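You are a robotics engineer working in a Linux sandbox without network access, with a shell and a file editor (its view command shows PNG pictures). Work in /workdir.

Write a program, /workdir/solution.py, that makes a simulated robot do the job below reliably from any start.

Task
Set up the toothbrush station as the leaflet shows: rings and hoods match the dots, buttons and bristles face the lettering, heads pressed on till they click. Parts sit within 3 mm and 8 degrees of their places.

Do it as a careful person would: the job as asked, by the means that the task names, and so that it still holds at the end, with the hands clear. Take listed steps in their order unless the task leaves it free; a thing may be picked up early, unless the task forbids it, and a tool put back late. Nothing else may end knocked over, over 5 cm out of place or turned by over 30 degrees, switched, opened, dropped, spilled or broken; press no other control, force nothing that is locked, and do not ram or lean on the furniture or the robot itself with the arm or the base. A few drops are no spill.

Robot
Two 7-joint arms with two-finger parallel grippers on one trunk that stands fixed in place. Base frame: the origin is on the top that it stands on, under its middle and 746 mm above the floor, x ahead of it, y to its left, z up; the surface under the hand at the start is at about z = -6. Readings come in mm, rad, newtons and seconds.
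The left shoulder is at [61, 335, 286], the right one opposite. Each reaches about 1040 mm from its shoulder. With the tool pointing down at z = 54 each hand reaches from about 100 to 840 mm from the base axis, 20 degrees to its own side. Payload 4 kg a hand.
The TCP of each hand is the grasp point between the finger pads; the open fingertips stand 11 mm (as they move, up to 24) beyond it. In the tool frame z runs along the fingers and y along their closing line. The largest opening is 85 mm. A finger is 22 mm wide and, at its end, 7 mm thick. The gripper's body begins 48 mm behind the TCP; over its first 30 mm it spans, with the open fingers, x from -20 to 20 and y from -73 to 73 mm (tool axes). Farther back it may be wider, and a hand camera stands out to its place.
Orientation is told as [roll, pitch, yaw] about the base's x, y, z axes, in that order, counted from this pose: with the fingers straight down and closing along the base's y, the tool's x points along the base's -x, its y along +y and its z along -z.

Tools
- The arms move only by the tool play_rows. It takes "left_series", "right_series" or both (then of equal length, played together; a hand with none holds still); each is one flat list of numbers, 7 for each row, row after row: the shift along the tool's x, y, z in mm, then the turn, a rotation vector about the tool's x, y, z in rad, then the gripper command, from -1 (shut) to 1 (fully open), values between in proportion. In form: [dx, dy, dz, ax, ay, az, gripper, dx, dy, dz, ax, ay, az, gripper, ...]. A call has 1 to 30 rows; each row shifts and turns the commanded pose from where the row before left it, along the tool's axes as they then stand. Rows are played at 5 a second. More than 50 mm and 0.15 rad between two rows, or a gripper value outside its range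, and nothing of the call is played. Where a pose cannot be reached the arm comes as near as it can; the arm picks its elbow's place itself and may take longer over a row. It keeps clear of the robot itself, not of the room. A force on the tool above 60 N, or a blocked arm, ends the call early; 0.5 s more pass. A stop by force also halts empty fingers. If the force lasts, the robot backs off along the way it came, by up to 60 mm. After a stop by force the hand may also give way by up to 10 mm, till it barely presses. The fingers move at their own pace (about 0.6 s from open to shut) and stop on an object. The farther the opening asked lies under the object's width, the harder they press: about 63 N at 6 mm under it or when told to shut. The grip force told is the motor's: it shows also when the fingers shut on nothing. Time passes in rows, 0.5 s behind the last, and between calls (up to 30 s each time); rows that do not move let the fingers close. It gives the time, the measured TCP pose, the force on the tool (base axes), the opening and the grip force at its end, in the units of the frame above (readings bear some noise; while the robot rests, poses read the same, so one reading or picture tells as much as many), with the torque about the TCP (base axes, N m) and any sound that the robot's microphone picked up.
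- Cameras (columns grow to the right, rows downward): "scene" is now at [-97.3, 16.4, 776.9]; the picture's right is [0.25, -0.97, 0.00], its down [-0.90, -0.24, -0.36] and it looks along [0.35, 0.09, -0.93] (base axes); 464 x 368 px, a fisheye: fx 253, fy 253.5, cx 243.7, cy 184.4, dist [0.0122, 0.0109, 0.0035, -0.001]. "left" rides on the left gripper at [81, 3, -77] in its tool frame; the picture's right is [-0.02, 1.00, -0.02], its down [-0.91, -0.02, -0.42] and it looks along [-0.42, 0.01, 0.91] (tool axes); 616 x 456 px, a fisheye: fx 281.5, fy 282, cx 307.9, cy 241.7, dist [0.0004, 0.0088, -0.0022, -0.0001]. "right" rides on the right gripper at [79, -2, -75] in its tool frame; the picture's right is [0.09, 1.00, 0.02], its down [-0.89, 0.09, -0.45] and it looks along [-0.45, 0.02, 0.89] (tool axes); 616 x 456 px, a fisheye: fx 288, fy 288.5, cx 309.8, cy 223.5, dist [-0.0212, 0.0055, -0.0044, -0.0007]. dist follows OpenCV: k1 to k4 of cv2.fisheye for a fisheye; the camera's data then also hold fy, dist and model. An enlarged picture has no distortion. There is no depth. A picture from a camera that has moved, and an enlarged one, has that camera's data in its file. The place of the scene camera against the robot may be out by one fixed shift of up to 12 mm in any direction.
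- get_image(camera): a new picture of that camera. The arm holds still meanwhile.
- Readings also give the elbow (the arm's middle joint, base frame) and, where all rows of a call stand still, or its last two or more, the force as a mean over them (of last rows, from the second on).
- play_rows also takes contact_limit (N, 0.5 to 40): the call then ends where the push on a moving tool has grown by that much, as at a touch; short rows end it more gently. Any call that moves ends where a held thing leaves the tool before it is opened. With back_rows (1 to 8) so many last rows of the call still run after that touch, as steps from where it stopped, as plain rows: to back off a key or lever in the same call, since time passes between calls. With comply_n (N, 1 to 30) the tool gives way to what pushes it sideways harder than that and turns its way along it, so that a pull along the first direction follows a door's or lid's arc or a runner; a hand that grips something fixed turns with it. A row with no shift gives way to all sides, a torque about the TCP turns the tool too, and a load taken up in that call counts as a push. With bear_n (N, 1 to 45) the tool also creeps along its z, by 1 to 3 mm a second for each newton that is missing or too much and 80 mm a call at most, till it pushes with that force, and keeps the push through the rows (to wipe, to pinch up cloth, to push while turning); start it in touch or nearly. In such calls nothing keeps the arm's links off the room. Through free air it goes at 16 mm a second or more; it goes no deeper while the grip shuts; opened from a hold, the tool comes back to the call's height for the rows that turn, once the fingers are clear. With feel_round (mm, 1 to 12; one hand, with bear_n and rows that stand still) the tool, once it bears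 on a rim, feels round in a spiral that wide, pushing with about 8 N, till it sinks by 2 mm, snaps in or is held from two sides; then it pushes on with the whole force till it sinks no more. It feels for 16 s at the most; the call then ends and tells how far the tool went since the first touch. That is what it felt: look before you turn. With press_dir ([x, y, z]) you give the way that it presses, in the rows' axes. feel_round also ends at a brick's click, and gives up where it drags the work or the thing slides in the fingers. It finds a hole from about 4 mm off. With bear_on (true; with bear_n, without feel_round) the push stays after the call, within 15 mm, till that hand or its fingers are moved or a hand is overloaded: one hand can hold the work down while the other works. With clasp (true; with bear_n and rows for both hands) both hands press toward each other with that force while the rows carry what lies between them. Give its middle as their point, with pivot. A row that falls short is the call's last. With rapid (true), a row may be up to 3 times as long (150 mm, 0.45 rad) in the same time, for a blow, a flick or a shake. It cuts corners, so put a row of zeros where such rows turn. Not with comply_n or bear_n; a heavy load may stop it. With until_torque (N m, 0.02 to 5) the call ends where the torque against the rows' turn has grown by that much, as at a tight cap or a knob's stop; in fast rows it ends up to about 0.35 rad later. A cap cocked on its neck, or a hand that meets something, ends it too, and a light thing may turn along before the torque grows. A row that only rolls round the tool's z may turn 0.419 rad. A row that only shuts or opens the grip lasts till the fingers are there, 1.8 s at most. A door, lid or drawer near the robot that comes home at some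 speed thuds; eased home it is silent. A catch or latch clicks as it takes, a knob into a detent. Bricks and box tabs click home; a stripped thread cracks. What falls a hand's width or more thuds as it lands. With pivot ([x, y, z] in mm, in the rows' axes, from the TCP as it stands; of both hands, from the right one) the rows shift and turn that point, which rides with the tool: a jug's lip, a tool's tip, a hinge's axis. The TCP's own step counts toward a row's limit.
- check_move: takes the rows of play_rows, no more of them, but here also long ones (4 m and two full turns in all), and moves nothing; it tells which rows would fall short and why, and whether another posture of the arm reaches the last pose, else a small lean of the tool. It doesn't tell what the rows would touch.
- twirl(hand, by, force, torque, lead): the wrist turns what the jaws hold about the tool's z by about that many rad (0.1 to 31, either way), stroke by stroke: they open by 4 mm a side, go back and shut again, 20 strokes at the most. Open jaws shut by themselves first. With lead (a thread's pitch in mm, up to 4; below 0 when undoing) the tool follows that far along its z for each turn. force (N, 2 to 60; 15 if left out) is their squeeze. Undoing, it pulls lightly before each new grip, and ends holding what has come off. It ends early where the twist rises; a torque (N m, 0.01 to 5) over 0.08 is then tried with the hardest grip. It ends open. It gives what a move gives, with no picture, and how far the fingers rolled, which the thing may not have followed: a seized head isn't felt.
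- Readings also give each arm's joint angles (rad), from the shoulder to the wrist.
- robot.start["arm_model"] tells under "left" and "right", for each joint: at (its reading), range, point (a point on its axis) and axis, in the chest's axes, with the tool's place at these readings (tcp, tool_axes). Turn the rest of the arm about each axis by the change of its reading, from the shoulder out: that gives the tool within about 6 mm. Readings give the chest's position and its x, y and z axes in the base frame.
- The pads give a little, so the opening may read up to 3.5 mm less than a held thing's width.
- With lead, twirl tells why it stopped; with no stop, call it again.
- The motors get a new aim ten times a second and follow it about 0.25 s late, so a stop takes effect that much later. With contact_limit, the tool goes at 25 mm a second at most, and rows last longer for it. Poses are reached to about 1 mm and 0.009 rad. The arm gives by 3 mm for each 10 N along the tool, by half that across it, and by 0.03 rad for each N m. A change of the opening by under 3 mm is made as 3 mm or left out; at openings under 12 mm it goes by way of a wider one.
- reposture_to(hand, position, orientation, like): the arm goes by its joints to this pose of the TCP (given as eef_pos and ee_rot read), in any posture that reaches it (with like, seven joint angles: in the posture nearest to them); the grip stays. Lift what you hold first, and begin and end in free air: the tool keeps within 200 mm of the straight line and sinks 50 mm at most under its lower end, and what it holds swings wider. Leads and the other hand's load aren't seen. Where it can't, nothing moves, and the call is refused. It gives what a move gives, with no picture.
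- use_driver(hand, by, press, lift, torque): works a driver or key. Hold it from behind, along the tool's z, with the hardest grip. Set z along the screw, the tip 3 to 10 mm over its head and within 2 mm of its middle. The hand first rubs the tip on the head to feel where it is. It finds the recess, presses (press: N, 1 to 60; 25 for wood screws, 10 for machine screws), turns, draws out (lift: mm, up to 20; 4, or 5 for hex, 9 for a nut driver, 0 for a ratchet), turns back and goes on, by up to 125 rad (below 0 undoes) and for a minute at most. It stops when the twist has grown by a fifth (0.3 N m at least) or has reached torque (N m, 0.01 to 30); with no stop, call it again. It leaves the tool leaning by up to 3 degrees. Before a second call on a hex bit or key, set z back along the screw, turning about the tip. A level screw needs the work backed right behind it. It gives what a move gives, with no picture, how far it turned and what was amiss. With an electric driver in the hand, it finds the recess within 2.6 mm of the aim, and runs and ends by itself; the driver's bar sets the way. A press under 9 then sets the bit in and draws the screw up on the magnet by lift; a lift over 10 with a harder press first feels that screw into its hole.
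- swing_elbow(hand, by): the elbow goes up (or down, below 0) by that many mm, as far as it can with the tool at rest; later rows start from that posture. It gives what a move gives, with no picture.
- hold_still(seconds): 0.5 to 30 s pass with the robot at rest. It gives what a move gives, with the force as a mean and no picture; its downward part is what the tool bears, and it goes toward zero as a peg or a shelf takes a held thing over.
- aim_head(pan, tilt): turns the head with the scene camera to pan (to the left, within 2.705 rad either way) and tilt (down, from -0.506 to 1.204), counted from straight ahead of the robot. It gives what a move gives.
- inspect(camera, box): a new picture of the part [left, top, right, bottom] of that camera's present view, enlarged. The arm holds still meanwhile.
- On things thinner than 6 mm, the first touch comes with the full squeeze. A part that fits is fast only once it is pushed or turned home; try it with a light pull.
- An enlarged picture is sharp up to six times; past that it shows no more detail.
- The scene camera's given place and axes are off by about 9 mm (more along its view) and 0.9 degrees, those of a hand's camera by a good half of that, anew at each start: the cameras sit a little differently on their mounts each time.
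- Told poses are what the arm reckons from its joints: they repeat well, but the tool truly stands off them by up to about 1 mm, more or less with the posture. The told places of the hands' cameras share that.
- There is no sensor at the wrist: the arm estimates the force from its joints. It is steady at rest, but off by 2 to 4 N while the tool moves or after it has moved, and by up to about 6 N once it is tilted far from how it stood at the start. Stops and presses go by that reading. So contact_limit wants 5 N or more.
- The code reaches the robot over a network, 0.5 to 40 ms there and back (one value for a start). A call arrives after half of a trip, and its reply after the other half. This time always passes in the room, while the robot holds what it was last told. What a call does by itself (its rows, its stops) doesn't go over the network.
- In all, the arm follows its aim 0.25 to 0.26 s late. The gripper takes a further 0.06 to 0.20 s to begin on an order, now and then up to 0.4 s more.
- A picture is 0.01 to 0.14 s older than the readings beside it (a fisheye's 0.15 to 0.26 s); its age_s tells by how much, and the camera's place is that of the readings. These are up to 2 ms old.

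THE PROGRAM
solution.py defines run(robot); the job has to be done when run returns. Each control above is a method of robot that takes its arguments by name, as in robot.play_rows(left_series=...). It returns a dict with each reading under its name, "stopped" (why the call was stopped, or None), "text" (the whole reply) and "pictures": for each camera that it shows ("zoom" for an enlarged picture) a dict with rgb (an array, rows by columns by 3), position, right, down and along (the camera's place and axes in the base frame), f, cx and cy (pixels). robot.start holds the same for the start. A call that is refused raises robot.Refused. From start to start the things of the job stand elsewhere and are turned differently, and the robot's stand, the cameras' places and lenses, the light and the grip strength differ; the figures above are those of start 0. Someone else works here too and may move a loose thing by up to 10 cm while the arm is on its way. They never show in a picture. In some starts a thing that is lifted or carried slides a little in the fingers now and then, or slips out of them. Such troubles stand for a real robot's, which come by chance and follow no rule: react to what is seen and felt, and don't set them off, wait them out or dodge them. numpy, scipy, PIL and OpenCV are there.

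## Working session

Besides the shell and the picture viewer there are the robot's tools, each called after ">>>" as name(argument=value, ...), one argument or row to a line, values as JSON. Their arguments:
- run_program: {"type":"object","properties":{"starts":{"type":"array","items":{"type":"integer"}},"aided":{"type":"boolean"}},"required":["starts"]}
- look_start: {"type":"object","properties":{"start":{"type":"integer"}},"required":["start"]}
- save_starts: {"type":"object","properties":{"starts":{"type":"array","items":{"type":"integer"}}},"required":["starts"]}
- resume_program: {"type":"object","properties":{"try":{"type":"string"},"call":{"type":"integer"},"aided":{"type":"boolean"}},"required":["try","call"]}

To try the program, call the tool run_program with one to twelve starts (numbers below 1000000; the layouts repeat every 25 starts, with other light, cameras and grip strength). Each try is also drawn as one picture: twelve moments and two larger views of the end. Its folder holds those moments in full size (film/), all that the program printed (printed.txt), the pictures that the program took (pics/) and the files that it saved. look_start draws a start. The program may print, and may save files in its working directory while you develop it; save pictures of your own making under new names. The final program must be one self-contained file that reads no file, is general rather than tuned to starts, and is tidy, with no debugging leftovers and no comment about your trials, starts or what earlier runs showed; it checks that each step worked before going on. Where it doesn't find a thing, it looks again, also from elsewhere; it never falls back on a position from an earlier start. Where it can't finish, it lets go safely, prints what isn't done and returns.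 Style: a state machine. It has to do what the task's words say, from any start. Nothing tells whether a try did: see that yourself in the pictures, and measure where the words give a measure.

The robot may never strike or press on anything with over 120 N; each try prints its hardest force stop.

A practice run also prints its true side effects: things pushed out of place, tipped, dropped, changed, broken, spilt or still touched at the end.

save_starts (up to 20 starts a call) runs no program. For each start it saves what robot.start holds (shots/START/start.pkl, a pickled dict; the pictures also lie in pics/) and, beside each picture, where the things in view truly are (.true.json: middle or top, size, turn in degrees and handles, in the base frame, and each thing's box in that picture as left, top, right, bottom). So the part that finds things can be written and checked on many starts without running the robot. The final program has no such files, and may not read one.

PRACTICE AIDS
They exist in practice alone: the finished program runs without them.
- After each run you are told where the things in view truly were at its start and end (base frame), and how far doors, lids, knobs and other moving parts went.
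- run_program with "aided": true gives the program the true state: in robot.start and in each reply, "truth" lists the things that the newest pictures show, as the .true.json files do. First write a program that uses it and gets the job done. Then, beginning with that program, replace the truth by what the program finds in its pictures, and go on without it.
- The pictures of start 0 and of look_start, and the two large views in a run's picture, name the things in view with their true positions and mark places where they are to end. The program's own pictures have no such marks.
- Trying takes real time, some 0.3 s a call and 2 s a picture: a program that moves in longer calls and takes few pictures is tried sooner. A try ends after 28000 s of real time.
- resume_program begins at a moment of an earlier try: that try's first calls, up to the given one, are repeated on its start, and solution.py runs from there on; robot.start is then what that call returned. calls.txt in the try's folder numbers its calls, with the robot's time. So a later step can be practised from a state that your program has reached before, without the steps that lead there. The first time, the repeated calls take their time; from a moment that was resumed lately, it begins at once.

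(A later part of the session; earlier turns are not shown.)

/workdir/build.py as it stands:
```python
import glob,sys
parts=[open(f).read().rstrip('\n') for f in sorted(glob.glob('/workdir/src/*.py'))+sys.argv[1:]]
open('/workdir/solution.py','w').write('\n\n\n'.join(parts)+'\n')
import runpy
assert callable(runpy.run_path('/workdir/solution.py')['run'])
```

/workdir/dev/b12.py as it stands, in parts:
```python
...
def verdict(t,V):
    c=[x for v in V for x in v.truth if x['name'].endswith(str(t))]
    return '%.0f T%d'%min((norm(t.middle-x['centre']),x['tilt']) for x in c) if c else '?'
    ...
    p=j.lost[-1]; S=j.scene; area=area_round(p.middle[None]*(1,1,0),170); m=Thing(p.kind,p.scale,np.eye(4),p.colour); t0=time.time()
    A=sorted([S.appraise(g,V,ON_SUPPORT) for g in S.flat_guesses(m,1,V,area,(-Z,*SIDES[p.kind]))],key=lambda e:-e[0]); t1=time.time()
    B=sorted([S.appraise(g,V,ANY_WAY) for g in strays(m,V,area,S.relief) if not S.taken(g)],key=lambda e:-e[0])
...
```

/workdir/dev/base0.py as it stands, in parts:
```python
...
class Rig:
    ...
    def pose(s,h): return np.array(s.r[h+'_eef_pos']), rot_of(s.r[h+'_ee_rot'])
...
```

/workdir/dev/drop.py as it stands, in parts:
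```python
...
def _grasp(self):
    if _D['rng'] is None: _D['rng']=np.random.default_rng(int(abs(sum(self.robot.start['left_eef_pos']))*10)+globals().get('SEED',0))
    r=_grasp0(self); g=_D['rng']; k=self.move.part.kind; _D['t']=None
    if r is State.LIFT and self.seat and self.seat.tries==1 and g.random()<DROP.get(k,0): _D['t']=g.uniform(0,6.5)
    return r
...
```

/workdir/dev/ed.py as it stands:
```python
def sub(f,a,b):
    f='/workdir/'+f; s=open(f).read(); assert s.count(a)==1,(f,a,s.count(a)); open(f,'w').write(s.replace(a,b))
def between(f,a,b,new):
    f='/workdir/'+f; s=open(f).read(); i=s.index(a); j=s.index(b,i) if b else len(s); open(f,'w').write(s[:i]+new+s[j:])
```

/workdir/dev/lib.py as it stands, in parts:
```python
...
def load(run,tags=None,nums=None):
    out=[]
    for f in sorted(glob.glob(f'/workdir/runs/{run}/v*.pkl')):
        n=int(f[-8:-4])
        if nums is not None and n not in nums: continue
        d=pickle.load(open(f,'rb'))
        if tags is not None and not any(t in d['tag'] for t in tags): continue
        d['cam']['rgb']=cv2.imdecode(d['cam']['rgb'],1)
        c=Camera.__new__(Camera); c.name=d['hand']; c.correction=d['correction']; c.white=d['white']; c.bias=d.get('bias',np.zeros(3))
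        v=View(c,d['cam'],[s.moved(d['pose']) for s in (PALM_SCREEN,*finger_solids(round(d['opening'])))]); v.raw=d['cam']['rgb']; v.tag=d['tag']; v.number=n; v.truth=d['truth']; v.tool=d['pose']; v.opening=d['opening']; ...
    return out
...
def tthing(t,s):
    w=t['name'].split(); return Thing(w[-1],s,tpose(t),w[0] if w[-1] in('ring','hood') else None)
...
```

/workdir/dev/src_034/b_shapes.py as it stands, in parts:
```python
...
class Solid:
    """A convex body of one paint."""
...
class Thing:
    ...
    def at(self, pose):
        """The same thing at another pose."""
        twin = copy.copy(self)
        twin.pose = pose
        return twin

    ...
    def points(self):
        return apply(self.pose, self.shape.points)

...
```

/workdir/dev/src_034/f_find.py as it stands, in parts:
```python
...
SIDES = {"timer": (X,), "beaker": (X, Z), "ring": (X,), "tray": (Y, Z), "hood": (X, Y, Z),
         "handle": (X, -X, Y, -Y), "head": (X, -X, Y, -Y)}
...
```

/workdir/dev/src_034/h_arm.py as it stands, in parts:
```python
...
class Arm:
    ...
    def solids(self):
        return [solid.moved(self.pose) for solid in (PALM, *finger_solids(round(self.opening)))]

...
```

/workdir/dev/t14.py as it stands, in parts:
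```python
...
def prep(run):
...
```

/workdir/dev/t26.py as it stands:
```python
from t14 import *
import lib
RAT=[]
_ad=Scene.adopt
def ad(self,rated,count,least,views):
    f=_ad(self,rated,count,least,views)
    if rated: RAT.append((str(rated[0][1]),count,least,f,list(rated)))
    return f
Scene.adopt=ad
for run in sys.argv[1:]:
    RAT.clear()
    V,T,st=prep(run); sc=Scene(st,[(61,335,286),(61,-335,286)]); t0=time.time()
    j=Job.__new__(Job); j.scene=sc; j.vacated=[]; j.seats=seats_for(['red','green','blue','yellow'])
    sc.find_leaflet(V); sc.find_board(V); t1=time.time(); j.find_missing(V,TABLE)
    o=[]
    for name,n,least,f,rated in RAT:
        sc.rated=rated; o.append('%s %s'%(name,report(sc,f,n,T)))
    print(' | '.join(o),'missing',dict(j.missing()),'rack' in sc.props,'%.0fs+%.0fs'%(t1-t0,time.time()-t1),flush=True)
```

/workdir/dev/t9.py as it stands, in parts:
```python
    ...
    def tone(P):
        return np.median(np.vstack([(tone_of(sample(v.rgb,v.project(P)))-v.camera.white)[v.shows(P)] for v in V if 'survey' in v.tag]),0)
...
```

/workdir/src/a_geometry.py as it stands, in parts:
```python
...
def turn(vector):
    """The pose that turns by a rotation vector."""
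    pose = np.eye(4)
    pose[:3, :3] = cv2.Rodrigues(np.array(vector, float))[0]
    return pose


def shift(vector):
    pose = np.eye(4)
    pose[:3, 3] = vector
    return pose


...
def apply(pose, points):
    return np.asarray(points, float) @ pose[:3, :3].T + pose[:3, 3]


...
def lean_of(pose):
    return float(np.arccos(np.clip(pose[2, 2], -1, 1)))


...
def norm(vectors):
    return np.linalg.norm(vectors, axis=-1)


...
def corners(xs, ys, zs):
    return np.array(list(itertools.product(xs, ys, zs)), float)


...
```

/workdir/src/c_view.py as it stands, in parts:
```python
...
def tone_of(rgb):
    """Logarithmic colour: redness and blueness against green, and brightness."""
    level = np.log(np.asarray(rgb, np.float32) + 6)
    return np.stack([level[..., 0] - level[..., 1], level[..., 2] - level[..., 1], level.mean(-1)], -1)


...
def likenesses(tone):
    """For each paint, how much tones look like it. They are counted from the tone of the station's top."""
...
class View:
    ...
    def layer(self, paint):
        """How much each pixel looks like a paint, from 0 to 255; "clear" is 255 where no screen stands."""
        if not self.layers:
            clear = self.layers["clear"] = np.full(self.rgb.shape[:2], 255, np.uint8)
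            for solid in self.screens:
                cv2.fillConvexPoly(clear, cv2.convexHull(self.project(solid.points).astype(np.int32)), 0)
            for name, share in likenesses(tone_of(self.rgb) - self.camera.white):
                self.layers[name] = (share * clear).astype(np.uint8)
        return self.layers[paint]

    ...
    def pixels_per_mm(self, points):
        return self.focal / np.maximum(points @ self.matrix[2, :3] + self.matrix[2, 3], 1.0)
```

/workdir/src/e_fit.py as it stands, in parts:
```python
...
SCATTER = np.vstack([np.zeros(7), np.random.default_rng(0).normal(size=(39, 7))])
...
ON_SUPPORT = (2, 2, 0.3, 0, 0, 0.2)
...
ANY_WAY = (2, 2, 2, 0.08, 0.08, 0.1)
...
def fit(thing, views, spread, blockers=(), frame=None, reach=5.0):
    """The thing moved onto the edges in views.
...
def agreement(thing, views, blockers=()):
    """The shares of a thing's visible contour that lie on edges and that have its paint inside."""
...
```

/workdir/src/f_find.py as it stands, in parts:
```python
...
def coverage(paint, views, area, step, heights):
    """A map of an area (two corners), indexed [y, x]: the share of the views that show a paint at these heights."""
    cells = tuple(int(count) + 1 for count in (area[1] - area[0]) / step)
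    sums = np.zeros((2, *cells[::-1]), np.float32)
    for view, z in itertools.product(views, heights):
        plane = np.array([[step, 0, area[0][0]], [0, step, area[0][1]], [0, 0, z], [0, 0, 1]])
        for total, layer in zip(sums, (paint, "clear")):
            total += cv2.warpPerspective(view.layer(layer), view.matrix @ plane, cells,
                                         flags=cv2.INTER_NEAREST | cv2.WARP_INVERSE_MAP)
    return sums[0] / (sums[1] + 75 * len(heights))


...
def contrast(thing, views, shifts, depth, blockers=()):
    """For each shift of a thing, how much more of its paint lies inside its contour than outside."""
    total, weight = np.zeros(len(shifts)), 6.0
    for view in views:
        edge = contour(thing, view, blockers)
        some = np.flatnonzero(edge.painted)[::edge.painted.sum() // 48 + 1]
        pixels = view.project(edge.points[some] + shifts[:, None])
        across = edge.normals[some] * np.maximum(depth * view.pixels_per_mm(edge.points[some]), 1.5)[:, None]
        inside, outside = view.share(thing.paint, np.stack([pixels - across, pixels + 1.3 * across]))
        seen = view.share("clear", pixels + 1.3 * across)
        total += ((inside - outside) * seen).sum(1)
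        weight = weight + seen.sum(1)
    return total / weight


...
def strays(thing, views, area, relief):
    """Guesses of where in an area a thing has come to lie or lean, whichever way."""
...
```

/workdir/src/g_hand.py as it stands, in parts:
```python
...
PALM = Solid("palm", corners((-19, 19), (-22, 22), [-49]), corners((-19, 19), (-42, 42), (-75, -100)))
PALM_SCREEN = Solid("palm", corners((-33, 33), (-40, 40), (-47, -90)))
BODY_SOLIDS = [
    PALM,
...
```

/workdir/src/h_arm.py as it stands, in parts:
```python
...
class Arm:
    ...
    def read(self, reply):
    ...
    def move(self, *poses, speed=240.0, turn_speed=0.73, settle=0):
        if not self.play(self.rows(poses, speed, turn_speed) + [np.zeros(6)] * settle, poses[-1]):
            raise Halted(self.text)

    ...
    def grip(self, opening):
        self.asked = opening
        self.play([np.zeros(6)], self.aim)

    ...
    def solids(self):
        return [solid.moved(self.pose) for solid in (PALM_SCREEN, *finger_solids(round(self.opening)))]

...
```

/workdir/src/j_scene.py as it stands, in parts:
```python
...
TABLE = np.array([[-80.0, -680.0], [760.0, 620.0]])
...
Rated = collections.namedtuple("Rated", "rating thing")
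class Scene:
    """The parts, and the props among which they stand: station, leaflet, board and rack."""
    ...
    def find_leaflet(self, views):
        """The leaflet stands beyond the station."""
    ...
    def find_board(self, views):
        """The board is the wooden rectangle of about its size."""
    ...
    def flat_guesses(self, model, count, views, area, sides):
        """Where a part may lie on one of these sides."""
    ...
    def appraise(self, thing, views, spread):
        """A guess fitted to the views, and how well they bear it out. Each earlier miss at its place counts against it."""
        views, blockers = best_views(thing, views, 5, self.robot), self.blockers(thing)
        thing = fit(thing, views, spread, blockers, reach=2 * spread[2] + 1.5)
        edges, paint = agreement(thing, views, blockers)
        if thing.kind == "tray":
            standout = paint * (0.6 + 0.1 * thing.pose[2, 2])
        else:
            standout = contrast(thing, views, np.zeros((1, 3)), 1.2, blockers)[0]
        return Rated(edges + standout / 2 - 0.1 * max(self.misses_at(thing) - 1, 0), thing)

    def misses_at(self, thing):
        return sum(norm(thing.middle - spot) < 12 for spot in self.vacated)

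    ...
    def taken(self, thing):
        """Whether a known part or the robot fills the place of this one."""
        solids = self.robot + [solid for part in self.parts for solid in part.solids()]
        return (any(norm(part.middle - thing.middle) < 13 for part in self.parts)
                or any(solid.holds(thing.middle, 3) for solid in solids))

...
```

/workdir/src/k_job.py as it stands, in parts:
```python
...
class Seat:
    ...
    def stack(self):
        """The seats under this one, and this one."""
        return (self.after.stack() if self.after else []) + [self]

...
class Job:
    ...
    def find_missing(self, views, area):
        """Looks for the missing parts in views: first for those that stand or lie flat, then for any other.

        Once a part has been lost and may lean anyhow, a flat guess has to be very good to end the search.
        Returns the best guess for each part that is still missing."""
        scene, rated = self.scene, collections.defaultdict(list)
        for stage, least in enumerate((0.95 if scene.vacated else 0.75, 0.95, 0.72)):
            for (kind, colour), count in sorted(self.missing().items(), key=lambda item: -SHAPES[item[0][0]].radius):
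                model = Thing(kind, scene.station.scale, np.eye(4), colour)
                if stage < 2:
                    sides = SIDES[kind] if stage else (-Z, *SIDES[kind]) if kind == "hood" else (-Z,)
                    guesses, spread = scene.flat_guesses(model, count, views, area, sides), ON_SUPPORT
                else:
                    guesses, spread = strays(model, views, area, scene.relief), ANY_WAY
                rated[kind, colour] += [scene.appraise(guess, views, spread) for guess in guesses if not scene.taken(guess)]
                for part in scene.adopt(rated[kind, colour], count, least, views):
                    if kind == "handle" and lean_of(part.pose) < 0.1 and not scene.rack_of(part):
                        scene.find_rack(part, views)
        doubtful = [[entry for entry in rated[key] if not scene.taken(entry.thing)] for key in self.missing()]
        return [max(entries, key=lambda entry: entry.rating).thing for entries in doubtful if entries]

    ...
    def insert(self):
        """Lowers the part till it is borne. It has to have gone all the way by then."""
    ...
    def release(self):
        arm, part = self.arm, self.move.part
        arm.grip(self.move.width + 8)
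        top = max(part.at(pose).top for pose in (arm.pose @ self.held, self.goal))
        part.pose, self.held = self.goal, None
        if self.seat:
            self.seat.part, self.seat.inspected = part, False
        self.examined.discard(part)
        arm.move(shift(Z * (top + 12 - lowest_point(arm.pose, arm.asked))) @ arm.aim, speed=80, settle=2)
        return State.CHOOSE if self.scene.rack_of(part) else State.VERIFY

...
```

View /tmp/m.png

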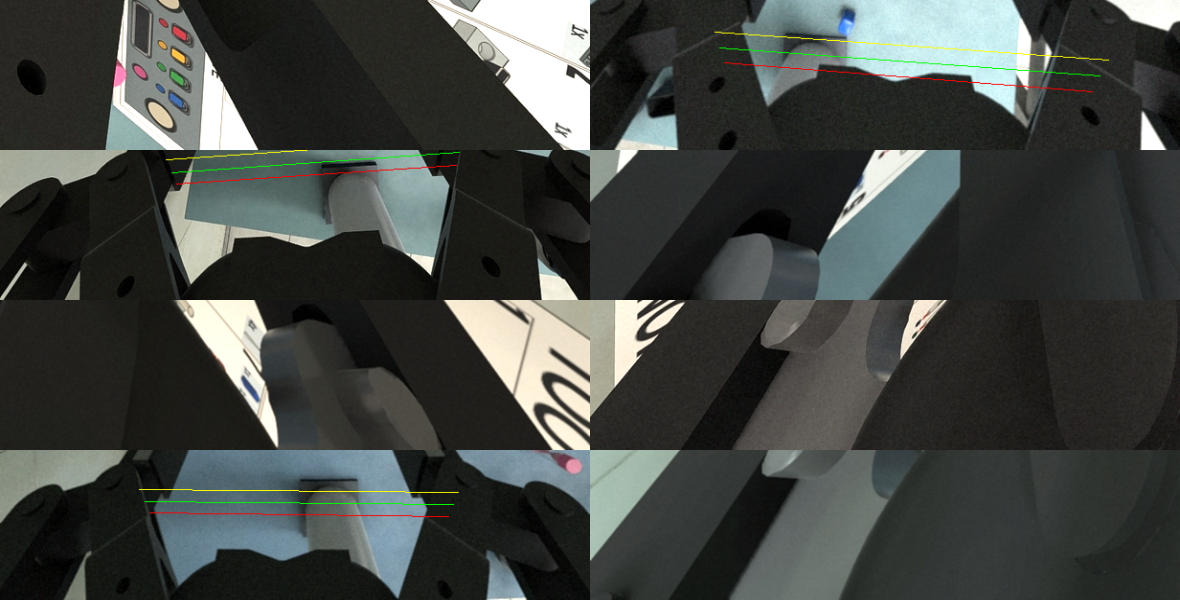

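```bash
cd /workdir && python - <<'E'
import sys; sys.path.insert(0,'dev')
from ed import *
sub('src/g_hand.py','''PALM_SCREEN = Solid("palm", corners((-33, 33), (-40, 40), (-47, -90)))
''','')
sub('src/h_arm.py','(PALM_SCREEN, *finger','(PALM, *finger')
sub('dev/lib.py','(PALM_SCREEN,*finger','(PALM,*finger')
sub('src/c_view.py','''"clear" is 255 where no screen stands."""''','''"clear" is 255 where no screen stands.

        Black that fringes a screen counts as a part of it."""''')
sub('src/c_view.py','''            for name, share in likenesses(tone_of(self.rgb) - self.camera.white):
''','''            tone = tone_of(self.rgb) - self.camera.white
            clear[(cv2.distanceTransform(clear, cv2.DIST_L2, 3) < min(0.1 * self.focal, 50)) & (tone[..., 2] < -0.65)] = 0
            for name, share in likenesses(tone):
''')
sub('src/k_job.py','''        arm.grip(self.move.width + 8)
''','''        girth = 2 * np.abs(apply(self.held, part.shape.points)[:, 1]).max()
        arm.grip((self.move.width if self.seat else girth) + 8)
''')
E
cd dev; sed -i 's/j.vacated=\[\];//' t26.py;  (python t26.py 035_start25 034_start26 035_start27 035_start28 034_start29 > /tmp/a.txt 2>&1 &) ; python t26.py 034_start28 034_start31 034_start32 030_start33 034_start25 > /tmp/b.txt; sleep 10; cat /tmp/a.txt /tmp/b.txt | grep -v "^03" | sed -E 's/[0-9.]+\/-?[0-9]+°//g; s/(yellow|blue|green|red) //g; s/ [0-9]\.[0-9] / /g; s/\? //g; s/  +/ /g'
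```

```text
handle 0.81>0.31 | tray 0.82>0.26 | beaker 0.9 1.02>0.00 | head 1.18>0.64 | timer 1.30>0.00 | hood 1.10>0.45 | hood 1.23>0.59 | hood 1.05>0.61 | hood 1.10>0.52 | ring 0.91>0.00 | ring 1.30>0.32 | ring 1.23>0.30 | ring 1.29>0.26 missing {} True 6s+39s
handle 0.99>0.37 | tray 1.05>0.50 | beaker 1.4 1.25>0.00 | head 1.02>0.60 | timer 1.25>0.00 | hood 1.04>0.65 | hood 1.10>0.62 | hood 1.21>0.57 | hood 1.16>0.55 | ring 0.97>0.36 | ring 1.32>0.28 | ring 1.14>0.28 | ring 1.16>0.39 missing {} True 6s+38s
handle 0.85>0.46 | tray 0.97>0.24 | beaker 0.7 1.31>0.00 | head 1.05>0.65 | timer 1.25>0.00 | hood 0.92>0.59 | hood 1.14>0.61 | hood 1.03>0.60 | hood 1.14>0.47 | ring 1.08>0.24 | ring 1.39>0.24 | ring 1.30>0.27 | ring 1.11>0.36 missing {} True 6s+39s
handle 0.91>0.50 | tray 9.00>0.66 MISSING | beaker 1.6 0.92>0.00 | head 1.21>0.56 | timer 1.27>0.00 | hood 1.12>0.51 | hood 1.06>0.52 | hood 1.28>0.62 | hood 1.12>0.52 | ring 0.94>0.23 | ring 1.13>0.25 | ring 1.20>0.28 | ring 1.19>0.28 | tray 9.00>0.91 MISSING | tray L1.5 0.91>0.68 missing {} True 6s+53s
handle 0.94>0.46 | tray 1.08>0.50 | beaker 0.9 1.08>0.00 | head 1.10>0.50 | timer 1.23>0.00 | hood 0.83>0.53 | hood 1.03>0.54 | hood 1.27>0.59 | hood 1.05>0.52 | ring 1.10>0.25 | ring 1.33>0.34 | ring 1.23>0.25 | ring 1.12>0.25 missing {} True 6s+36s
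handle 0.88>0.51 | tray 9.00>0.64 MISSING | beaker 1.5 0.91>0.00 | head 1.20>0.88 | timer 1.27>0.00 | hood 1.14>0.52 | hood 1.06>0.53 | hood 1.25>0.65 | hood 1.11>0.50 | ring 0.96>0.23 | ring 1.14>0.25 | ring 1.20>0.31 | ring 1.22>0.37 | tray 9.00>0.95 MISSING | tray L1.5 0.95>0.64 missing {} True 6s+53s
handle 0.95>0.36 | tray 1.14>0.00 | beaker 2.2 1.02>0.00 | head 1.22>0.58 | timer 1.19>0.00 | hood 1.00>0.53 | hood 1.25>0.58 | hood 1.19>0.67 | hood 1.24>0.65 | ring 1.14>0.27 | ring 1.29>0.37 | ring 1.20>0.37 | ring 1.04>0.38 missing {} True 7s+38s
handle 0.96>0.24 | tray 0.98>0.66 | beaker 2.0 1.11>0.00 | head 1.08>0.62 | timer 1.19>0.00 | hood 0.79>0.52 | hood 1.23>0.51 | hood 1.25>0.62 | hood 1.11>0.77 | ring 1.12>0.36 | ring 1.04>0.36 | ring 1.08>0.37 | ring 1.17>0.37 missing {} True 6s+37s
handle 0.80>0.28 | tray 1.07>0.37 | beaker 0.7 1.18>0.00 | head 0.98>0.52 | timer 1.18>0.00 | hood 0.93>0.58 | hood 1.16>0.56 | hood 1.17>0.64 | hood 1.01>0.51 | ring 1.25>0.30 | ring 1.28>0.33 | ring 1.32>0.33 | ring 1.29>0.37 missing {} True 7s+36s
handle 0.86>0.38 | tray 9.00>0.62 MISSING | beaker 0.8 1.02>0.00 | head 1.15>0.58 | timer 1.30>0.00 | hood 1.11>0.47 | hood 1.26>0.57 | hood 1.06>0.60 | hood 1.10>0.55 | ring 0.87>0.00 | ring 1.30>0.31 | ring 1.26>0.31 | ring 1.29>0.26 | tray 9.00>0.72 MISSING | tray L1.5 0.72>0.62 missing {} True 6s+53s
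```

```bash
cd /workdir && python - <<'E'
import sys; sys.path.insert(0,'dev')
from ed import *
sub('src/j_scene.py','''    def misses_at''','''    def rate(self, guesses, views, spread):
        """Appraises guesses. The best one, if it leaves doubt, is nudged about for a better fit."""
        rated = [self.appraise(guess, views, spread) for guess in guesses if not self.taken(guess)]
        for nudge in SCATTER[1:, :6] * spread if rated else ():
            rating, thing = max(rated, key=lambda entry: entry.rating)
            if 0.4 < rating < 1:
                change = shift(thing.middle + nudge[:3] * thing.shape.radius / 25) @ turn(nudge[3:] / 3) @ shift(-thing.middle)
                rated.append(self.appraise(thing.at(change @ thing.pose), views, spread))
        return rated

    def misses_at''')
sub('src/k_job.py','[scene.appraise(guess, views, spread) for guess in guesses if not scene.taken(guess)]','scene.rate(guesses, views, spread)')
E
cd dev; cat > t29.py <<'E'
from t14 import *
import io,contextlib
for run in sys.argv[1:]:
    with contextlib.redirect_stdout(io.StringIO()): V,T,st=prep(run)
    sc=Scene(st,[(61,335,286),(61,-335,286)]); sc.find_leaflet(V); sc.find_board(V); t=tthing([t for t in T if 'tray' in t['name']][0],st.scale)
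    R=sorted(sc.rate(sc.flat_guesses(t,1,V,TABLE,[-Z]),V,ON_SUPPORT),key=lambda e:-e[0])
    print(run,'%.2f d%.1f'%(R[0][0],norm(R[0][1].middle-t.middle)),'true %.2f'%sc.appraise(t,V,ON_SUPPORT)[0],flush=True)
E
(python t29.py 035_start25 034_start26 035_start27 035_start28 030_start28 > /tmp/a.txt 2>&1 &) ; python t29.py 034_start28 030_start25 034_start32 030_start33 034_start25; sleep 5; cat /tmp/a.txt
```

```text
034_start28 0.89 d1.8 true 0.88
030_start25 0.94 d1.8 true 0.91
034_start32 1.02 d3.4 true 1.02
030_start33 1.07 d0.5 true 1.06
034_start25 0.71 d530.3 true 0.88
035_start25 0.89 d2.3 true 0.88
034_start26 1.05 d0.6 true 1.03
035_start27 0.98 d0.9 true 0.94
035_start28 0.90 d1.9 true 0.89
030_start28 0.94 d2.1 true 0.91
```

```bash
cd /workdir && python - <<'E'
import sys; sys.path.insert(0,'dev')
from ed import *
between('src/j_scene.py','''        edges, paint = agreement(thing, views, blockers)
        if thing.kind == "tray":''','''        return Rated(''','''        edges, standout = agreement(thing, views, blockers)[0], contrast(thing, views, np.zeros((1, 3)), 1.2, blockers)[0]
        if thing.kind == "tray":
            standout *= 0.7 + 0.1 * thing.pose[2, 2]
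''')
between('src/f_find.py','''        across = edge.normals[some] * np.maximum''','''        total += ''','''        zoom = view.pixels_per_mm(edge.points[some])[:, None]
        across = edge.normals[some] * np.maximum(depth * zoom, 1.5)
        beyond = pixels + 1.3 * across + edge.normals[some] * zoom * wall
        inside, outside = view.share(thing.paint, np.stack([pixels - across, beyond]))
        seen = view.share("clear", beyond)
''')
sub('src/f_find.py','''    total, weight = np.zeros(len(shifts)), 6.0
''','''    total, weight = np.zeros(len(shifts)), 6.0
    wall = 12 * (thing.kind == "tray")  # its outside may look as black as its inside
''')
E
cd dev; sed -i "s/,flush=True/,'false %.2f'%max([r for r,x in R if norm(x.middle-t.middle)>60]+[0]),flush=True/" t29.py; (python t29.py 035_start25 034_start26 035_start27 035_start28 030_start28 034_start29 034_start31 > /tmp/a.txt 2>&1 &) ; python t29.py 034_start28 030_start25 034_start32 030_start33 034_start25 034_start34 035_start30; sleep 5; cat /tmp/a.txt; python b12.py '034_start2[79]' 207 206 2>&1 | tail -2
```

```text
034_start28 0.91 d2.2 true 0.89 false 0.35
030_start25 0.90 d1.7 true 0.86 false 0.38
034_start32 1.01 d4.9 true 1.04 false 0.62
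030_start33 1.07 d0.3 true 1.07 false 0.39
034_start25 0.82 d1.2 true 0.81 false 0.50
034_start34 1.10 d0.7 true 1.10 false 0.43
035_start30 1.04 d3.5 true 0.95 false 0.44
035_start25 0.83 d2.2 true 0.82 false 0.38
034_start26 1.03 d0.7 true 1.03 false 0.44
035_start27 0.98 d0.7 true 0.95 false 0.47
035_start28 0.91 d1.9 true 0.90 false 0.36
030_start28 0.94 d1.9 true 0.92 false 0.36
034_start29 1.05 d1.4 true 1.00 false 0.46
034_start31 1.16 d2.0 true 1.12 false 0.24
                             ^^^^^^^^
AttributeError: 'Scene' object has no attribute 'polish'
```

```bash
cd /workdir/dev && python - <<'E'
s=open('b12.py').read()
i=s.index("    A=sorted("); 
s=s[:i]+'''    A=sorted(S.rate(S.flat_guesses(m,1,V,area,(-Z,*SIDES[p.kind])),V,ON_SUPPORT),key=lambda e:-e[0]); t1=time.time()
    B=sorted(S.rate(strays(m,V,area,S.relief),V,ANY_WAY),key=lambda e:-e[0])
    s=''
    for R in A,B:
        R=[r for r in R if not S.taken(r[1])]
        far=[r for r in R if norm(r[1].middle-R[0][1].middle)>p.shape.radius]
        s+=' | '+('%.2f d%s L%.0f'%(R[0][0],verdict(R[0][1],V),np.degrees(lean_of(R[0][1].pose))) if R else '-')+(' (%.2f)'%far[0][0] if far else '')
    print(run[-2:],n,p,s,'%.0f+%.0fs'%(t1-t0,time.time()-t1),flush=True)
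'''
open('b12.py','w').write(s)
E
python b12.py '034_start*' 207 206 208 893 2>&1 | tail -5; python b12.py 035_start28 145; cd ..; cat > dev/dropcfg.py <<'E'
SEED=1
DROP=dict(timer=0.4,tray=0.7,beaker=0.25,handle=0.15,ring=0.2,head=0.2,hood=0.25)
E
sed -i 's/g.uniform(0,6.5)/g.uniform(0,4.2)/' dev/drop.py; grep -c "play" runs/035_start27/log.txt; grep -A1 ">> CARRY" runs/035_start27/log.txt | grep play | awk '{printf "%s ",$4}'; python build.py dev/dropcfg.py dev/drop.py dev/hook.py; rm -f log.txt
```

```text
27 207 tray  | 1.02 d4 T90 L88 (0.54) | 1.11 d1 T90 L88 (0.25) 7+4s
29 206 tray  | 1.16 d1 T0 L0 (0.73) | 1.15 d1 T0 L1 7+4s
31 893 green hood  | 0.50 d288 T90 L0 | 0.38 d287 T90 L85 3+1s
32 208 tray  | 0.82 d1 T90 L0 (0.57) | 0.99 d2 T90 L90 (0.28) 6+5s
28 145 tray  | 0.80 d11 T11 L0 (0.44) | 1.09 d5 T11 L4 (0.24) 5+5s
438
15 19 17 10 23 23 30 18 17 19 19 20 14 20 19 22 12 30 30 25 
```

>>> run_program(
  starts=[51,53,54,56,57,58,59],
  aided=true,
)

```text
start 51: the program ran to its end; ended at 1324 s after 817 calls; force stops 0; side effects: none; picture: runs/036_start51/film.png
truly, at the start (base frame, mm): toothbrush handle middle [320.0, 260.0, 85.0], turned 82.0 degrees; red ring middle [362.0, -560.0, 2.0], turned -165.0 degrees; red hood middle [388.0, -364.0, 12.0], turned 164.0 degrees; toothbrush handle middle [312.0, 204.0, 85.0], turned 28.0 degrees; yellow hood middle [151.0, -524.0, 23.0], turned -131.0 degrees; toothbrush handle middle [305.0, 148.0, 85.0], turned -5.0 degrees; green ring middle [56.0, -476.0, 2.0], turned 131.0 degrees; green hood middle [389.0, -228.0, 12.0], turned -145.0 degrees; toothbrush handle middle [297.0, 92.0, 85.0], turned 82.0 degrees; blue ring middle [394.0, -425.0, 2.0], turned -150.0 degrees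; blue hood middle [199.0, -358.0, 12.0], turned 49.0 degrees; rinsing beaker middle [437.0, 271.0, 37.0], turned -148.0 degrees; rinsing beaker middle [390.0, 73.0, 37.0], turned -105.0 degrees; floss tray middle [409.0, -485.0, 15.0], turned -158.0 degrees; sand timer middle [411.0, 176.0, 34.0], turned -159.0 degrees; brush head middle [277.0, -417.0, 47.0], turned -78.0 degrees
truly, at the end (base frame, mm): toothbrush handle middle [316.0, -84.0, 91.0], turned -98.0 degrees; red ring middle [316.0, -84.0, 143.0], turned -82.0 degrees; red hood middle [311.0, -83.0, 214.0], turned -99.0 degrees; toothbrush handle middle [309.0, -135.0, 91.0], turned -99.0 degrees; yellow ring middle [310.0, -134.0, 143.0], turned -144.0 degrees; yellow hood middle [305.0, -133.0, 214.0], turned -98.0 degrees; toothbrush handle middle [294.0, -234.0, 91.0], turned -98.0 degrees; green ring middle [301.0, -184.0, 143.0], turned 137.0 degrees; green hood middle [297.0, -183.0, 215.0], turned -99.0 degrees; toothbrush handle middle [302.0, -184.0, 91.0], turned -99.0 degrees; blue ring middle [293.0, -234.0, 143.0], turned -172.0 degrees; blue hood middle [289.0, -234.0, 214.0], turned 82.0 degrees; rinsing beaker middle [257.0, -289.0, 49.0], turned 173.0 degrees; rinsing beaker middle [297.0, -21.0, 49.0], turned -157.0 degrees; floss tray middle [245.0, -119.0, 27.0], turned -99.0 degrees; sand timer middle [230.0, -221.0, 46.0], turned 162.0 degrees
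The toothbrush station is set up.

start 53: the program ran to its end; ended at 2381 s after 1409 calls; force stops 0; side effects: none; picture: runs/036_start53/film.png
truly, at the start (base frame, mm): toothbrush handle middle [270.0, 347.0, 78.0], turned 2.0 degrees; red ring middle [385.0, -374.0, 2.0], turned -33.0 degrees; red hood middle [125.0, -417.0, 11.0], turned -162.0 degrees; toothbrush handle middle [261.0, 296.0, 78.0], turned -14.0 degrees; yellow ring middle [405.0, -512.0, 2.0], turned -131.0 degrees; yellow hood middle [241.0, -332.0, 21.0], turned -86.0 degrees; toothbrush handle middle [252.0, 244.0, 78.0], turned -177.0 degrees; green ring middle [515.0, -394.0, 2.0], turned 11.0 degrees; green hood middle [108.0, -139.0, 11.0], turned 119.0 degrees; toothbrush handle middle [242.0, 193.0, 78.0], turned -19.0 degrees; blue ring middle [323.0, -556.0, 2.0], turned 160.0 degrees; blue hood middle [377.0, -324.0, 11.0], turned -83.0 degrees; rinsing beaker middle [103.0, 224.0, 34.0], turned 131.0 degrees; rinsing beaker middle [351.0, 235.0, 34.0], turned -23.0 degrees; floss tray middle [11.0, -199.0, 14.0], turned -109.0 degrees; sand timer middle [456.0, 294.0, 31.0], turned -102.0 degrees
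truly, at the end (base frame, mm): toothbrush handle middle [300.0, -39.0, 84.0], turned -99.0 degrees; red ring middle [307.0, 7.0, 132.0], turned 46.0 degrees; red hood middle [303.0, 8.0, 198.0], turned 81.0 degrees; toothbrush handle middle [293.0, -84.0, 84.0], turned -99.0 degrees; yellow ring middle [299.0, -39.0, 132.0], turned 35.0 degrees; yellow hood middle [296.0, -39.0, 198.0], turned -99.0 degrees; toothbrush handle middle [307.0, 8.0, 84.0], turned -99.0 degrees; green ring middle [293.0, -84.0, 132.0], turned -46.0 degrees; green hood middle [289.0, -84.0, 198.0], turned 81.0 degrees; toothbrush handle middle [284.0, -130.0, 84.0], turned -99.0 degrees; blue ring middle [284.0, -130.0, 132.0], turned -111.0 degrees; blue hood middle [280.0, -128.0, 198.0], turned -99.0 degrees; rinsing beaker middle [290.0, 65.0, 45.0], turned -134.0 degrees; rinsing beaker middle [250.0, -181.0, 45.0], turned -78.0 degrees; floss tray middle [241.0, -25.0, 25.0], turned -99.0 degrees; sand timer middle [225.0, -117.0, 42.0], turned 55.0 degrees
The toothbrush station is set up.

start 54: the program ran to its end; ended at 1420 s after 870 calls; force stops 0; side effects: none; picture: runs/036_start54/film.png
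truly, at the start (base frame, mm): toothbrush handle middle [98.0, 222.0, 77.0], turned 8.0 degrees; red ring middle [336.0, -242.0, 9.0], turned -92.0 degrees; red hood middle [238.0, -189.0, 9.0], turned 84.0 degrees; toothbrush handle middle [106.0, 169.0, 77.0], turned 79.0 degrees; yellow ring middle [551.0, -448.0, -1.0], turned 106.0 degrees; yellow hood middle [291.0, -500.0, 9.0], turned 144.0 degrees; toothbrush handle middle [115.0, 116.0, 77.0], turned 109.0 degrees; green ring middle [605.0, -335.0, -1.0], turned -129.0 degrees; green hood middle [204.0, -11.0, 9.0], turned -19.0 degrees; toothbrush handle middle [123.0, 63.0, 78.0], turned -49.0 degrees; blue ring middle [200.0, -365.0, -1.0], turned 138.0 degrees; blue hood middle [385.0, -507.0, 9.0], turned 37.0 degrees; rinsing beaker middle [205.0, 350.0, 32.0], turned -82.0 degrees; rinsing beaker middle [298.0, 319.0, 32.0], turned 3.0 degrees; floss tray middle [508.0, -284.0, 11.0], turned -12.0 degrees; sand timer middle [418.0, -61.0, 29.0], turned -75.0 degrees
truly, at the end (base frame, mm): toothbrush handle middle [322.0, 44.0, 83.0], turned -78.0 degrees; red ring middle [321.0, 43.0, 133.0], turned 58.0 degrees; red hood middle [318.0, 42.0, 200.0], turned 101.0 degrees; toothbrush handle middle [331.0, -3.0, 83.0], turned -80.0 degrees; yellow ring middle [331.0, -3.0, 133.0], turned -173.0 degrees; yellow hood middle [327.0, -3.0, 201.0], turned 101.0 degrees; toothbrush handle middle [340.0, -50.0, 83.0], turned -81.0 degrees; green ring middle [339.0, -50.0, 133.0], turned -58.0 degrees; green hood middle [336.0, -51.0, 200.0], turned -79.0 degrees; toothbrush handle middle [349.0, -96.0, 83.0], turned -80.0 degrees; blue ring middle [348.0, -97.0, 133.0], turned 61.0 degrees; blue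 hood middle [345.0, -97.0, 201.0], turned 100.0 degrees; rinsing beaker middle [286.0, 96.0, 44.0], turned 108.0 degrees; rinsing beaker middle [333.0, -158.0, 44.0], turned -167.0 degrees; floss tray middle [270.0, -9.0, 23.0], turned 101.0 degrees; sand timer middle [288.0, -105.0, 41.0], turned -64.0 degrees
The toothbrush station is set up.

start 56: the program ran to its end; ended at 1631 s after 968 calls; force stops 0; side effects: none; picture: runs/036_start56/film.png
truly, at the start (base frame, mm): toothbrush handle middle [221.0, 325.0, 82.0], turned -79.0 degrees; red ring middle [33.0, -238.0, 4.0], turned -111.0 degrees; red hood middle [126.0, -112.0, 14.0], turned 24.0 degrees; toothbrush handle middle [202.0, 275.0, 82.0], turned -103.0 degrees; yellow ring middle [370.0, -305.0, 4.0], turned 172.0 degrees; yellow hood middle [124.0, -232.0, 14.0], turned 63.0 degrees; toothbrush handle middle [182.0, 226.0, 82.0], turned -119.0 degrees; green ring middle [104.0, -60.0, 4.0], turned 80.0 degrees; green hood middle [236.0, -517.0, 14.0], turned -2.0 degrees; toothbrush handle middle [163.0, 176.0, 82.0], turned 12.0 degrees; blue ring middle [151.0, -278.0, 14.0], turned 43.0 degrees; blue hood middle [326.0, -388.0, 14.0], turned 70.0 degrees; rinsing beaker middle [387.0, 133.0, 37.0], turned -67.0 degrees; rinsing beaker middle [482.0, 333.0, 37.0], turned -174.0 degrees; floss tray middle [386.0, -81.0, 16.0], turned 95.0 degrees; sand timer middle [393.0, 218.0, 34.0], turned -68.0 degrees
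truly, at the end (base frame, mm): toothbrush handle middle [293.0, -144.0, 88.0], turned -100.0 degrees; red ring middle [316.0, -3.0, 137.0], turned -126.0 degrees; red hood middle [313.0, -2.0, 204.0], turned 80.0 degrees; toothbrush handle middle [308.0, -49.0, 88.0], turned -98.0 degrees; yellow ring middle [308.0, -49.0, 137.0], turned -137.0 degrees; yellow hood middle [305.0, -47.0, 204.0], turned 80.0 degrees; toothbrush handle middle [301.0, -97.0, 88.0], turned -99.0 degrees; green ring middle [301.0, -97.0, 137.0], turned 115.0 degrees; green hood middle [297.0, -97.0, 205.0], turned 81.0 degrees; toothbrush handle middle [317.0, -3.0, 88.0], turned -99.0 degrees; blue ring middle [292.0, -144.0, 137.0], turned -28.0 degrees; blue hood middle [289.0, -143.0, 204.0], turned 81.0 degrees; rinsing beaker middle [259.0, -196.0, 48.0], turned -106.0 degrees; rinsing beaker middle [300.0, 57.0, 48.0], turned 132.0 degrees; floss tray middle [249.0, -35.0, 27.0], turned 81.0 degrees; sand timer middle [233.0, -130.0, 45.0], turned -122.0 degrees
The toothbrush station is set up.

start 57: the program ran to its end; ended at 1548 s after 952 calls; force stops 0; side effects: none; picture: runs/036_start57/film.png
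truly, at the start (base frame, mm): toothbrush handle middle [207.0, 356.0, 77.0], turned -80.0 degrees; red ring middle [168.0, -504.0, -3.0], turned 94.0 degrees; red hood middle [486.0, -283.0, 7.0], turned -158.0 degrees; toothbrush handle middle [198.0, 302.0, 77.0], turned 130.0 degrees; yellow ring middle [364.0, -180.0, -3.0], turned 23.0 degrees; yellow hood middle [414.0, -296.0, 7.0], turned -5.0 degrees; toothbrush handle middle [190.0, 248.0, 77.0], turned 108.0 degrees; green ring middle [319.0, -581.0, -3.0], turned -65.0 degrees; green hood middle [473.0, -433.0, 7.0], turned -84.0 degrees; toothbrush handle middle [181.0, 194.0, 77.0], turned -114.0 degrees; blue ring middle [253.0, -509.0, -3.0], turned 107.0 degrees; blue hood middle [170.0, -377.0, 7.0], turned -11.0 degrees; rinsing beaker middle [342.0, 362.0, 31.0], turned -20.0 degrees; rinsing beaker middle [385.0, 283.0, 31.0], turned -42.0 degrees; floss tray middle [55.0, -156.0, 9.0], turned 32.0 degrees; sand timer middle [40.0, 124.0, 28.0], turned 94.0 degrees
truly, at the end (base frame, mm): toothbrush handle middle [269.0, 25.0, 83.0], turned -89.0 degrees; red ring middle [268.0, 26.0, 133.0], turned -154.0 degrees; red hood middle [264.0, 26.0, 203.0], turned -88.0 degrees; toothbrush handle middle [270.0, -24.0, 83.0], turned -89.0 degrees; yellow ring middle [270.0, -24.0, 133.0], turned 24.0 degrees; yellow hood middle [266.0, -24.0, 203.0], turned 92.0 degrees; toothbrush handle middle [272.0, -73.0, 83.0], turned -88.0 degrees; green ring middle [272.0, -73.0, 133.0], turned 42.0 degrees; green hood middle [268.0, -72.0, 203.0], turned 92.0 degrees; toothbrush handle middle [273.0, -121.0, 83.0], turned -86.0 degrees; blue ring middle [273.0, -122.0, 133.0], turned -137.0 degrees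; blue hood middle [269.0, -121.0, 203.0], turned 92.0 degrees; rinsing beaker middle [240.0, 83.0, 42.0], turned -78.0 degrees; rinsing beaker middle [249.0, -180.0, 42.0], turned -101.0 degrees; floss tray middle [207.0, -20.0, 21.0], turned 92.0 degrees; sand timer middle [211.0, -120.0, 39.0], turned 50.0 degrees
The toothbrush station is set up.

start 58: the program ran to its end; ended at 1302 s after 871 calls; force stops 0; side effects: none; picture: runs/036_start58/film.png
truly, at the start (base frame, mm): toothbrush handle middle [314.0, 412.0, 76.0], turned 43.0 degrees; red ring middle [430.0, -170.0, -1.0], turned -17.0 degrees; red hood middle [153.0, -220.0, 9.0], turned -13.0 degrees; toothbrush handle middle [299.0, 362.0, 76.0], turned 169.0 degrees; yellow ring middle [210.0, -135.0, -1.0], turned -17.0 degrees; yellow hood middle [209.0, -476.0, 9.0], turned 161.0 degrees; toothbrush handle middle [285.0, 312.0, 76.0], turned 83.0 degrees; green ring middle [128.0, -389.0, -1.0], turned 160.0 degrees; green hood middle [389.0, -491.0, 9.0], turned -62.0 degrees; toothbrush handle middle [270.0, 261.0, 77.0], turned -3.0 degrees; blue ring middle [214.0, -337.0, -1.0], turned 73.0 degrees; blue hood middle [228.0, -390.0, 9.0], turned -16.0 degrees; rinsing beaker middle [144.0, 50.0, 32.0], turned 126.0 degrees; rinsing beaker middle [419.0, 311.0, 32.0], turned -179.0 degrees; floss tray middle [575.0, -340.0, 11.0], turned 164.0 degrees; sand timer middle [67.0, 225.0, 29.0], turned -105.0 degrees
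truly, at the end (base frame, mm): toothbrush handle middle [342.0, -84.0, 82.0], turned -87.0 degrees; red ring middle [331.0, 56.0, 130.0], turned 77.0 degrees; red hood middle [327.0, 55.0, 197.0], turned -85.0 degrees; toothbrush handle middle [331.0, 56.0, 82.0], turned -85.0 degrees; yellow ring middle [335.0, 9.0, 130.0], turned 3.0 degrees; yellow hood middle [331.0, 9.0, 197.0], turned -85.0 degrees; toothbrush handle middle [339.0, -38.0, 82.0], turned -87.0 degrees; green ring middle [339.0, -38.0, 130.0], turned 120.0 degrees; green hood middle [334.0, -38.0, 197.0], turned 95.0 degrees; toothbrush handle middle [335.0, 9.0, 82.0], turned -84.0 degrees; blue ring middle [342.0, -84.0, 130.0], turned -26.0 degrees; blue hood middle [339.0, -85.0, 197.0], turned -85.0 degrees; rinsing beaker middle [322.0, -142.0, 43.0], turned 116.0 degrees; rinsing beaker middle [301.0, 110.0, 43.0], turned 140.0 degrees; floss tray middle [274.0, 9.0, 22.0], turned -85.0 degrees; sand timer middle [282.0, -87.0, 40.0], turned 94.0 degrees
The toothbrush station is set up.

start 59: the program ran to its end; ended at 1712 s after 992 calls; force stops 0; side effects: none; picture: runs/036_start59/film.png
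truly, at the start (base frame, mm): toothbrush handle middle [217.0, 455.0, 78.0], turned -91.0 degrees; red ring middle [219.0, -255.0, -5.0], turned 44.0 degrees; red hood middle [261.0, -434.0, 15.0], turned -108.0 degrees; toothbrush handle middle [231.0, 400.0, 78.0], turned 76.0 degrees; yellow ring middle [207.0, -67.0, -5.0], turned -39.0 degrees; yellow hood middle [403.0, -425.0, 15.0], turned 171.0 degrees; toothbrush handle middle [244.0, 345.0, 78.0], turned -85.0 degrees; green hood middle [155.0, -103.0, 6.0], turned -166.0 degrees; toothbrush handle middle [257.0, 290.0, 78.0], turned 6.0 degrees; blue ring middle [401.0, 49.0, -5.0], turned 167.0 degrees; blue hood middle [464.0, -401.0, 6.0], turned 40.0 degrees; rinsing beaker middle [384.0, 377.0, 30.0], turned -9.0 degrees; rinsing beaker middle [381.0, 302.0, 30.0], turned 152.0 degrees; floss tray middle [583.0, -283.0, 8.0], turned 145.0 degrees; sand timer middle [167.0, -4.0, 27.0], turned 154.0 degrees; brush head middle [367.0, -283.0, 40.0], turned -119.0 degrees
truly, at the end (base frame, mm): toothbrush handle middle [335.0, -20.0, 84.0], turned -87.0 degrees; red ring middle [328.0, 82.0, 137.0], turned 91.0 degrees; red hood middle [324.0, 82.0, 208.0], turned -87.0 degrees; toothbrush handle middle [328.0, 82.0, 84.0], turned -87.0 degrees; yellow ring middle [333.0, 31.0, 137.0], turned -5.0 degrees; yellow hood middle [329.0, 31.0, 208.0], turned -87.0 degrees; toothbrush handle middle [333.0, 31.0, 84.0], turned -87.0 degrees; green ring middle [335.0, -20.0, 137.0], turned -151.0 degrees; green hood middle [330.0, -20.0, 208.0], turned -87.0 degrees; toothbrush handle middle [338.0, -70.0, 84.0], turned -87.0 degrees; blue ring middle [338.0, -70.0, 137.0], turned 136.0 degrees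; blue hood middle [334.0, -70.0, 208.0], turned 93.0 degrees; rinsing beaker middle [314.0, -131.0, 43.0], turned -110.0 degrees; rinsing beaker middle [298.0, 140.0, 43.0], turned -67.0 degrees; floss tray middle [601.0, -240.0, 7.0], turned 141.0 degrees; sand timer middle [273.0, -70.0, 39.0], turned 130.0 degrees
Not in place: tray
```

```bash
cd /workdir; rm -rf dev/src_036; cp -r src dev/src_036; python rep.py 036 1800
```

```text
## 036_start51
DROP#154[ 290 -292 129]; found beaker (362 -305 20 | 174/87) t 87; DET#194 beaker r32; DET#581 head r23; approach>CHOOSE#697x2
DROP#729[ 387 -194 130]; found yellow hood (369 -325 8 | -118/90) t 90; DET#765 yellow hood r24; wall 1118 cpu 143
## 036_start53
DROP#109[166 -13 117]; found timer (208 123 9 | 110/90) t 90; DET#126 timer l32; DET#166 tray r25
DROP#583[163 -25 165]; found handle (155 151 11 | -170/90) t 90; DET#757 handle r27
DROP#841[ 333 -454 123]; found blue ring (328 -555 -2 | 0/0) t 0
DROP#891[ 377 -111 126]; found green ring (356 -235 7 | -6/90) t 90; grasp>SEARCH#916; found green ring (359 -212 7 | 52/90) t 90
DROP#944[352 -48 186]; found yellow ring (373 -122 -2 | 0/0) t 0; DET#983 green ring l39; DET#1024 yellow ring r33
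DROP#1108[ 376 -118 197]; found head (206 -302 8 | 150/0); approach>SEARCH#1126; found head (373 -265 5 | 19/92); DET#1137 head r22; approach>SEARCH#1141; found blue hood (366 -364 -2 | 13/0) t 0; DET#1157 head r22
DROP#1214[354 -48 228]; found head (359 -137 -2 | -96/0); DET#1260 head r27; insert>AIM#1331; wall 1829 cpu 275
## 036_start54
DROP#462[440 -99 121]; found red ring (485 -185 4 | 131/90) t 90; DET#479 red ring r35
DROP#628[372 52 231]; found head (406 -7 2 | 78/92); DET#646 head r40; DET#667 head l25; approach>CHOOSE#778; DET#799 yellow hood r35; approach>CHOOSE#805x2; DET#809 yellow hood r35; approach>CHOOSE#813x2; DET#817 yellow hood r35; DET#835 yellow hood r21; approach>CHOOSE#841; wall 1244 cpu 177
## 036_start56
DROP#130[249 -36 148]; verify>INSPECT#134; BAD tray[-2 1 -2] -0/0; inspect>SEARCH#141; found tray (312 -47 31 | 87/0) t 0
SLIP carry#360; found handle (399 92 12 | -161/90); DET#480 handle l26; approach>SEARCH#485; found handle (361 207 13 | -159/90) t 90; DET#529 handle r24
DROP#672[ 28 -233 342]; found red ring (28 -239 -0 | 0/0) t 0; DET#779 head r22; wall 1394 cpu 218
## 036_start57
DROP#372[ 274 -123 205]
DROP#417[188 276 233]; found handle (198 302 -1 | 74/0) t 0; approach>SEARCH#528; found blue ring (344 -504 -7 | 0/0) t 0
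DROP#613[ 268 -381 101]; found red ring (191 -472 -7 | 0/0) t 0
DROP#740[269 25 258]; verify>INSPECT#744; BAD head[-0 1 24] -0/1; inspect>SEARCH#751; missing head None []; search>SURVEY#768; found head (311 28 -7 | -88/0); wall 1294 cpu 159
## 036_start58
approach>SEARCH#120; found tray (546 -396 -6 | 166/0) t 0
SLIP lift#717; found blue hood (226 -382 -5 | 2/0) t 0
DROP#766[ 385 -285 67]; found yellow hood (301 -390 4 | 138/0) ERR [-0 0 -2] 0 tilt 0; DET#823 green hood r18; wall 1154 cpu 117
## 036_start59
DROP#106[273 -71 122]
DROP#120[ 445 -258 149]; found tray (358 -68 22 | -87/177) ERR [-242 171 -1] -48 tilt 90
DROP#157[409 204 126]; found beaker (376 324 13 | 76/87) t 87; DET#193 beaker l27
DROP#665[ 428 -125 136]; found head (350 -294 9 | -108/92) t 92; approach>SEARCH#685; found head (430 -196 -0 | 80/94); DET#700 head r40; DET#720 head r25; DET#767 head r30
DROP#853[201 -34 136]; found green hood (181 -107 -0 | 29/89) t 90
DROP#903[ 342 -327 65]; found red hood (258 -429 9 | -107/90) t 90; DET#941 green hood l21; wall 1477 cpu 305
```

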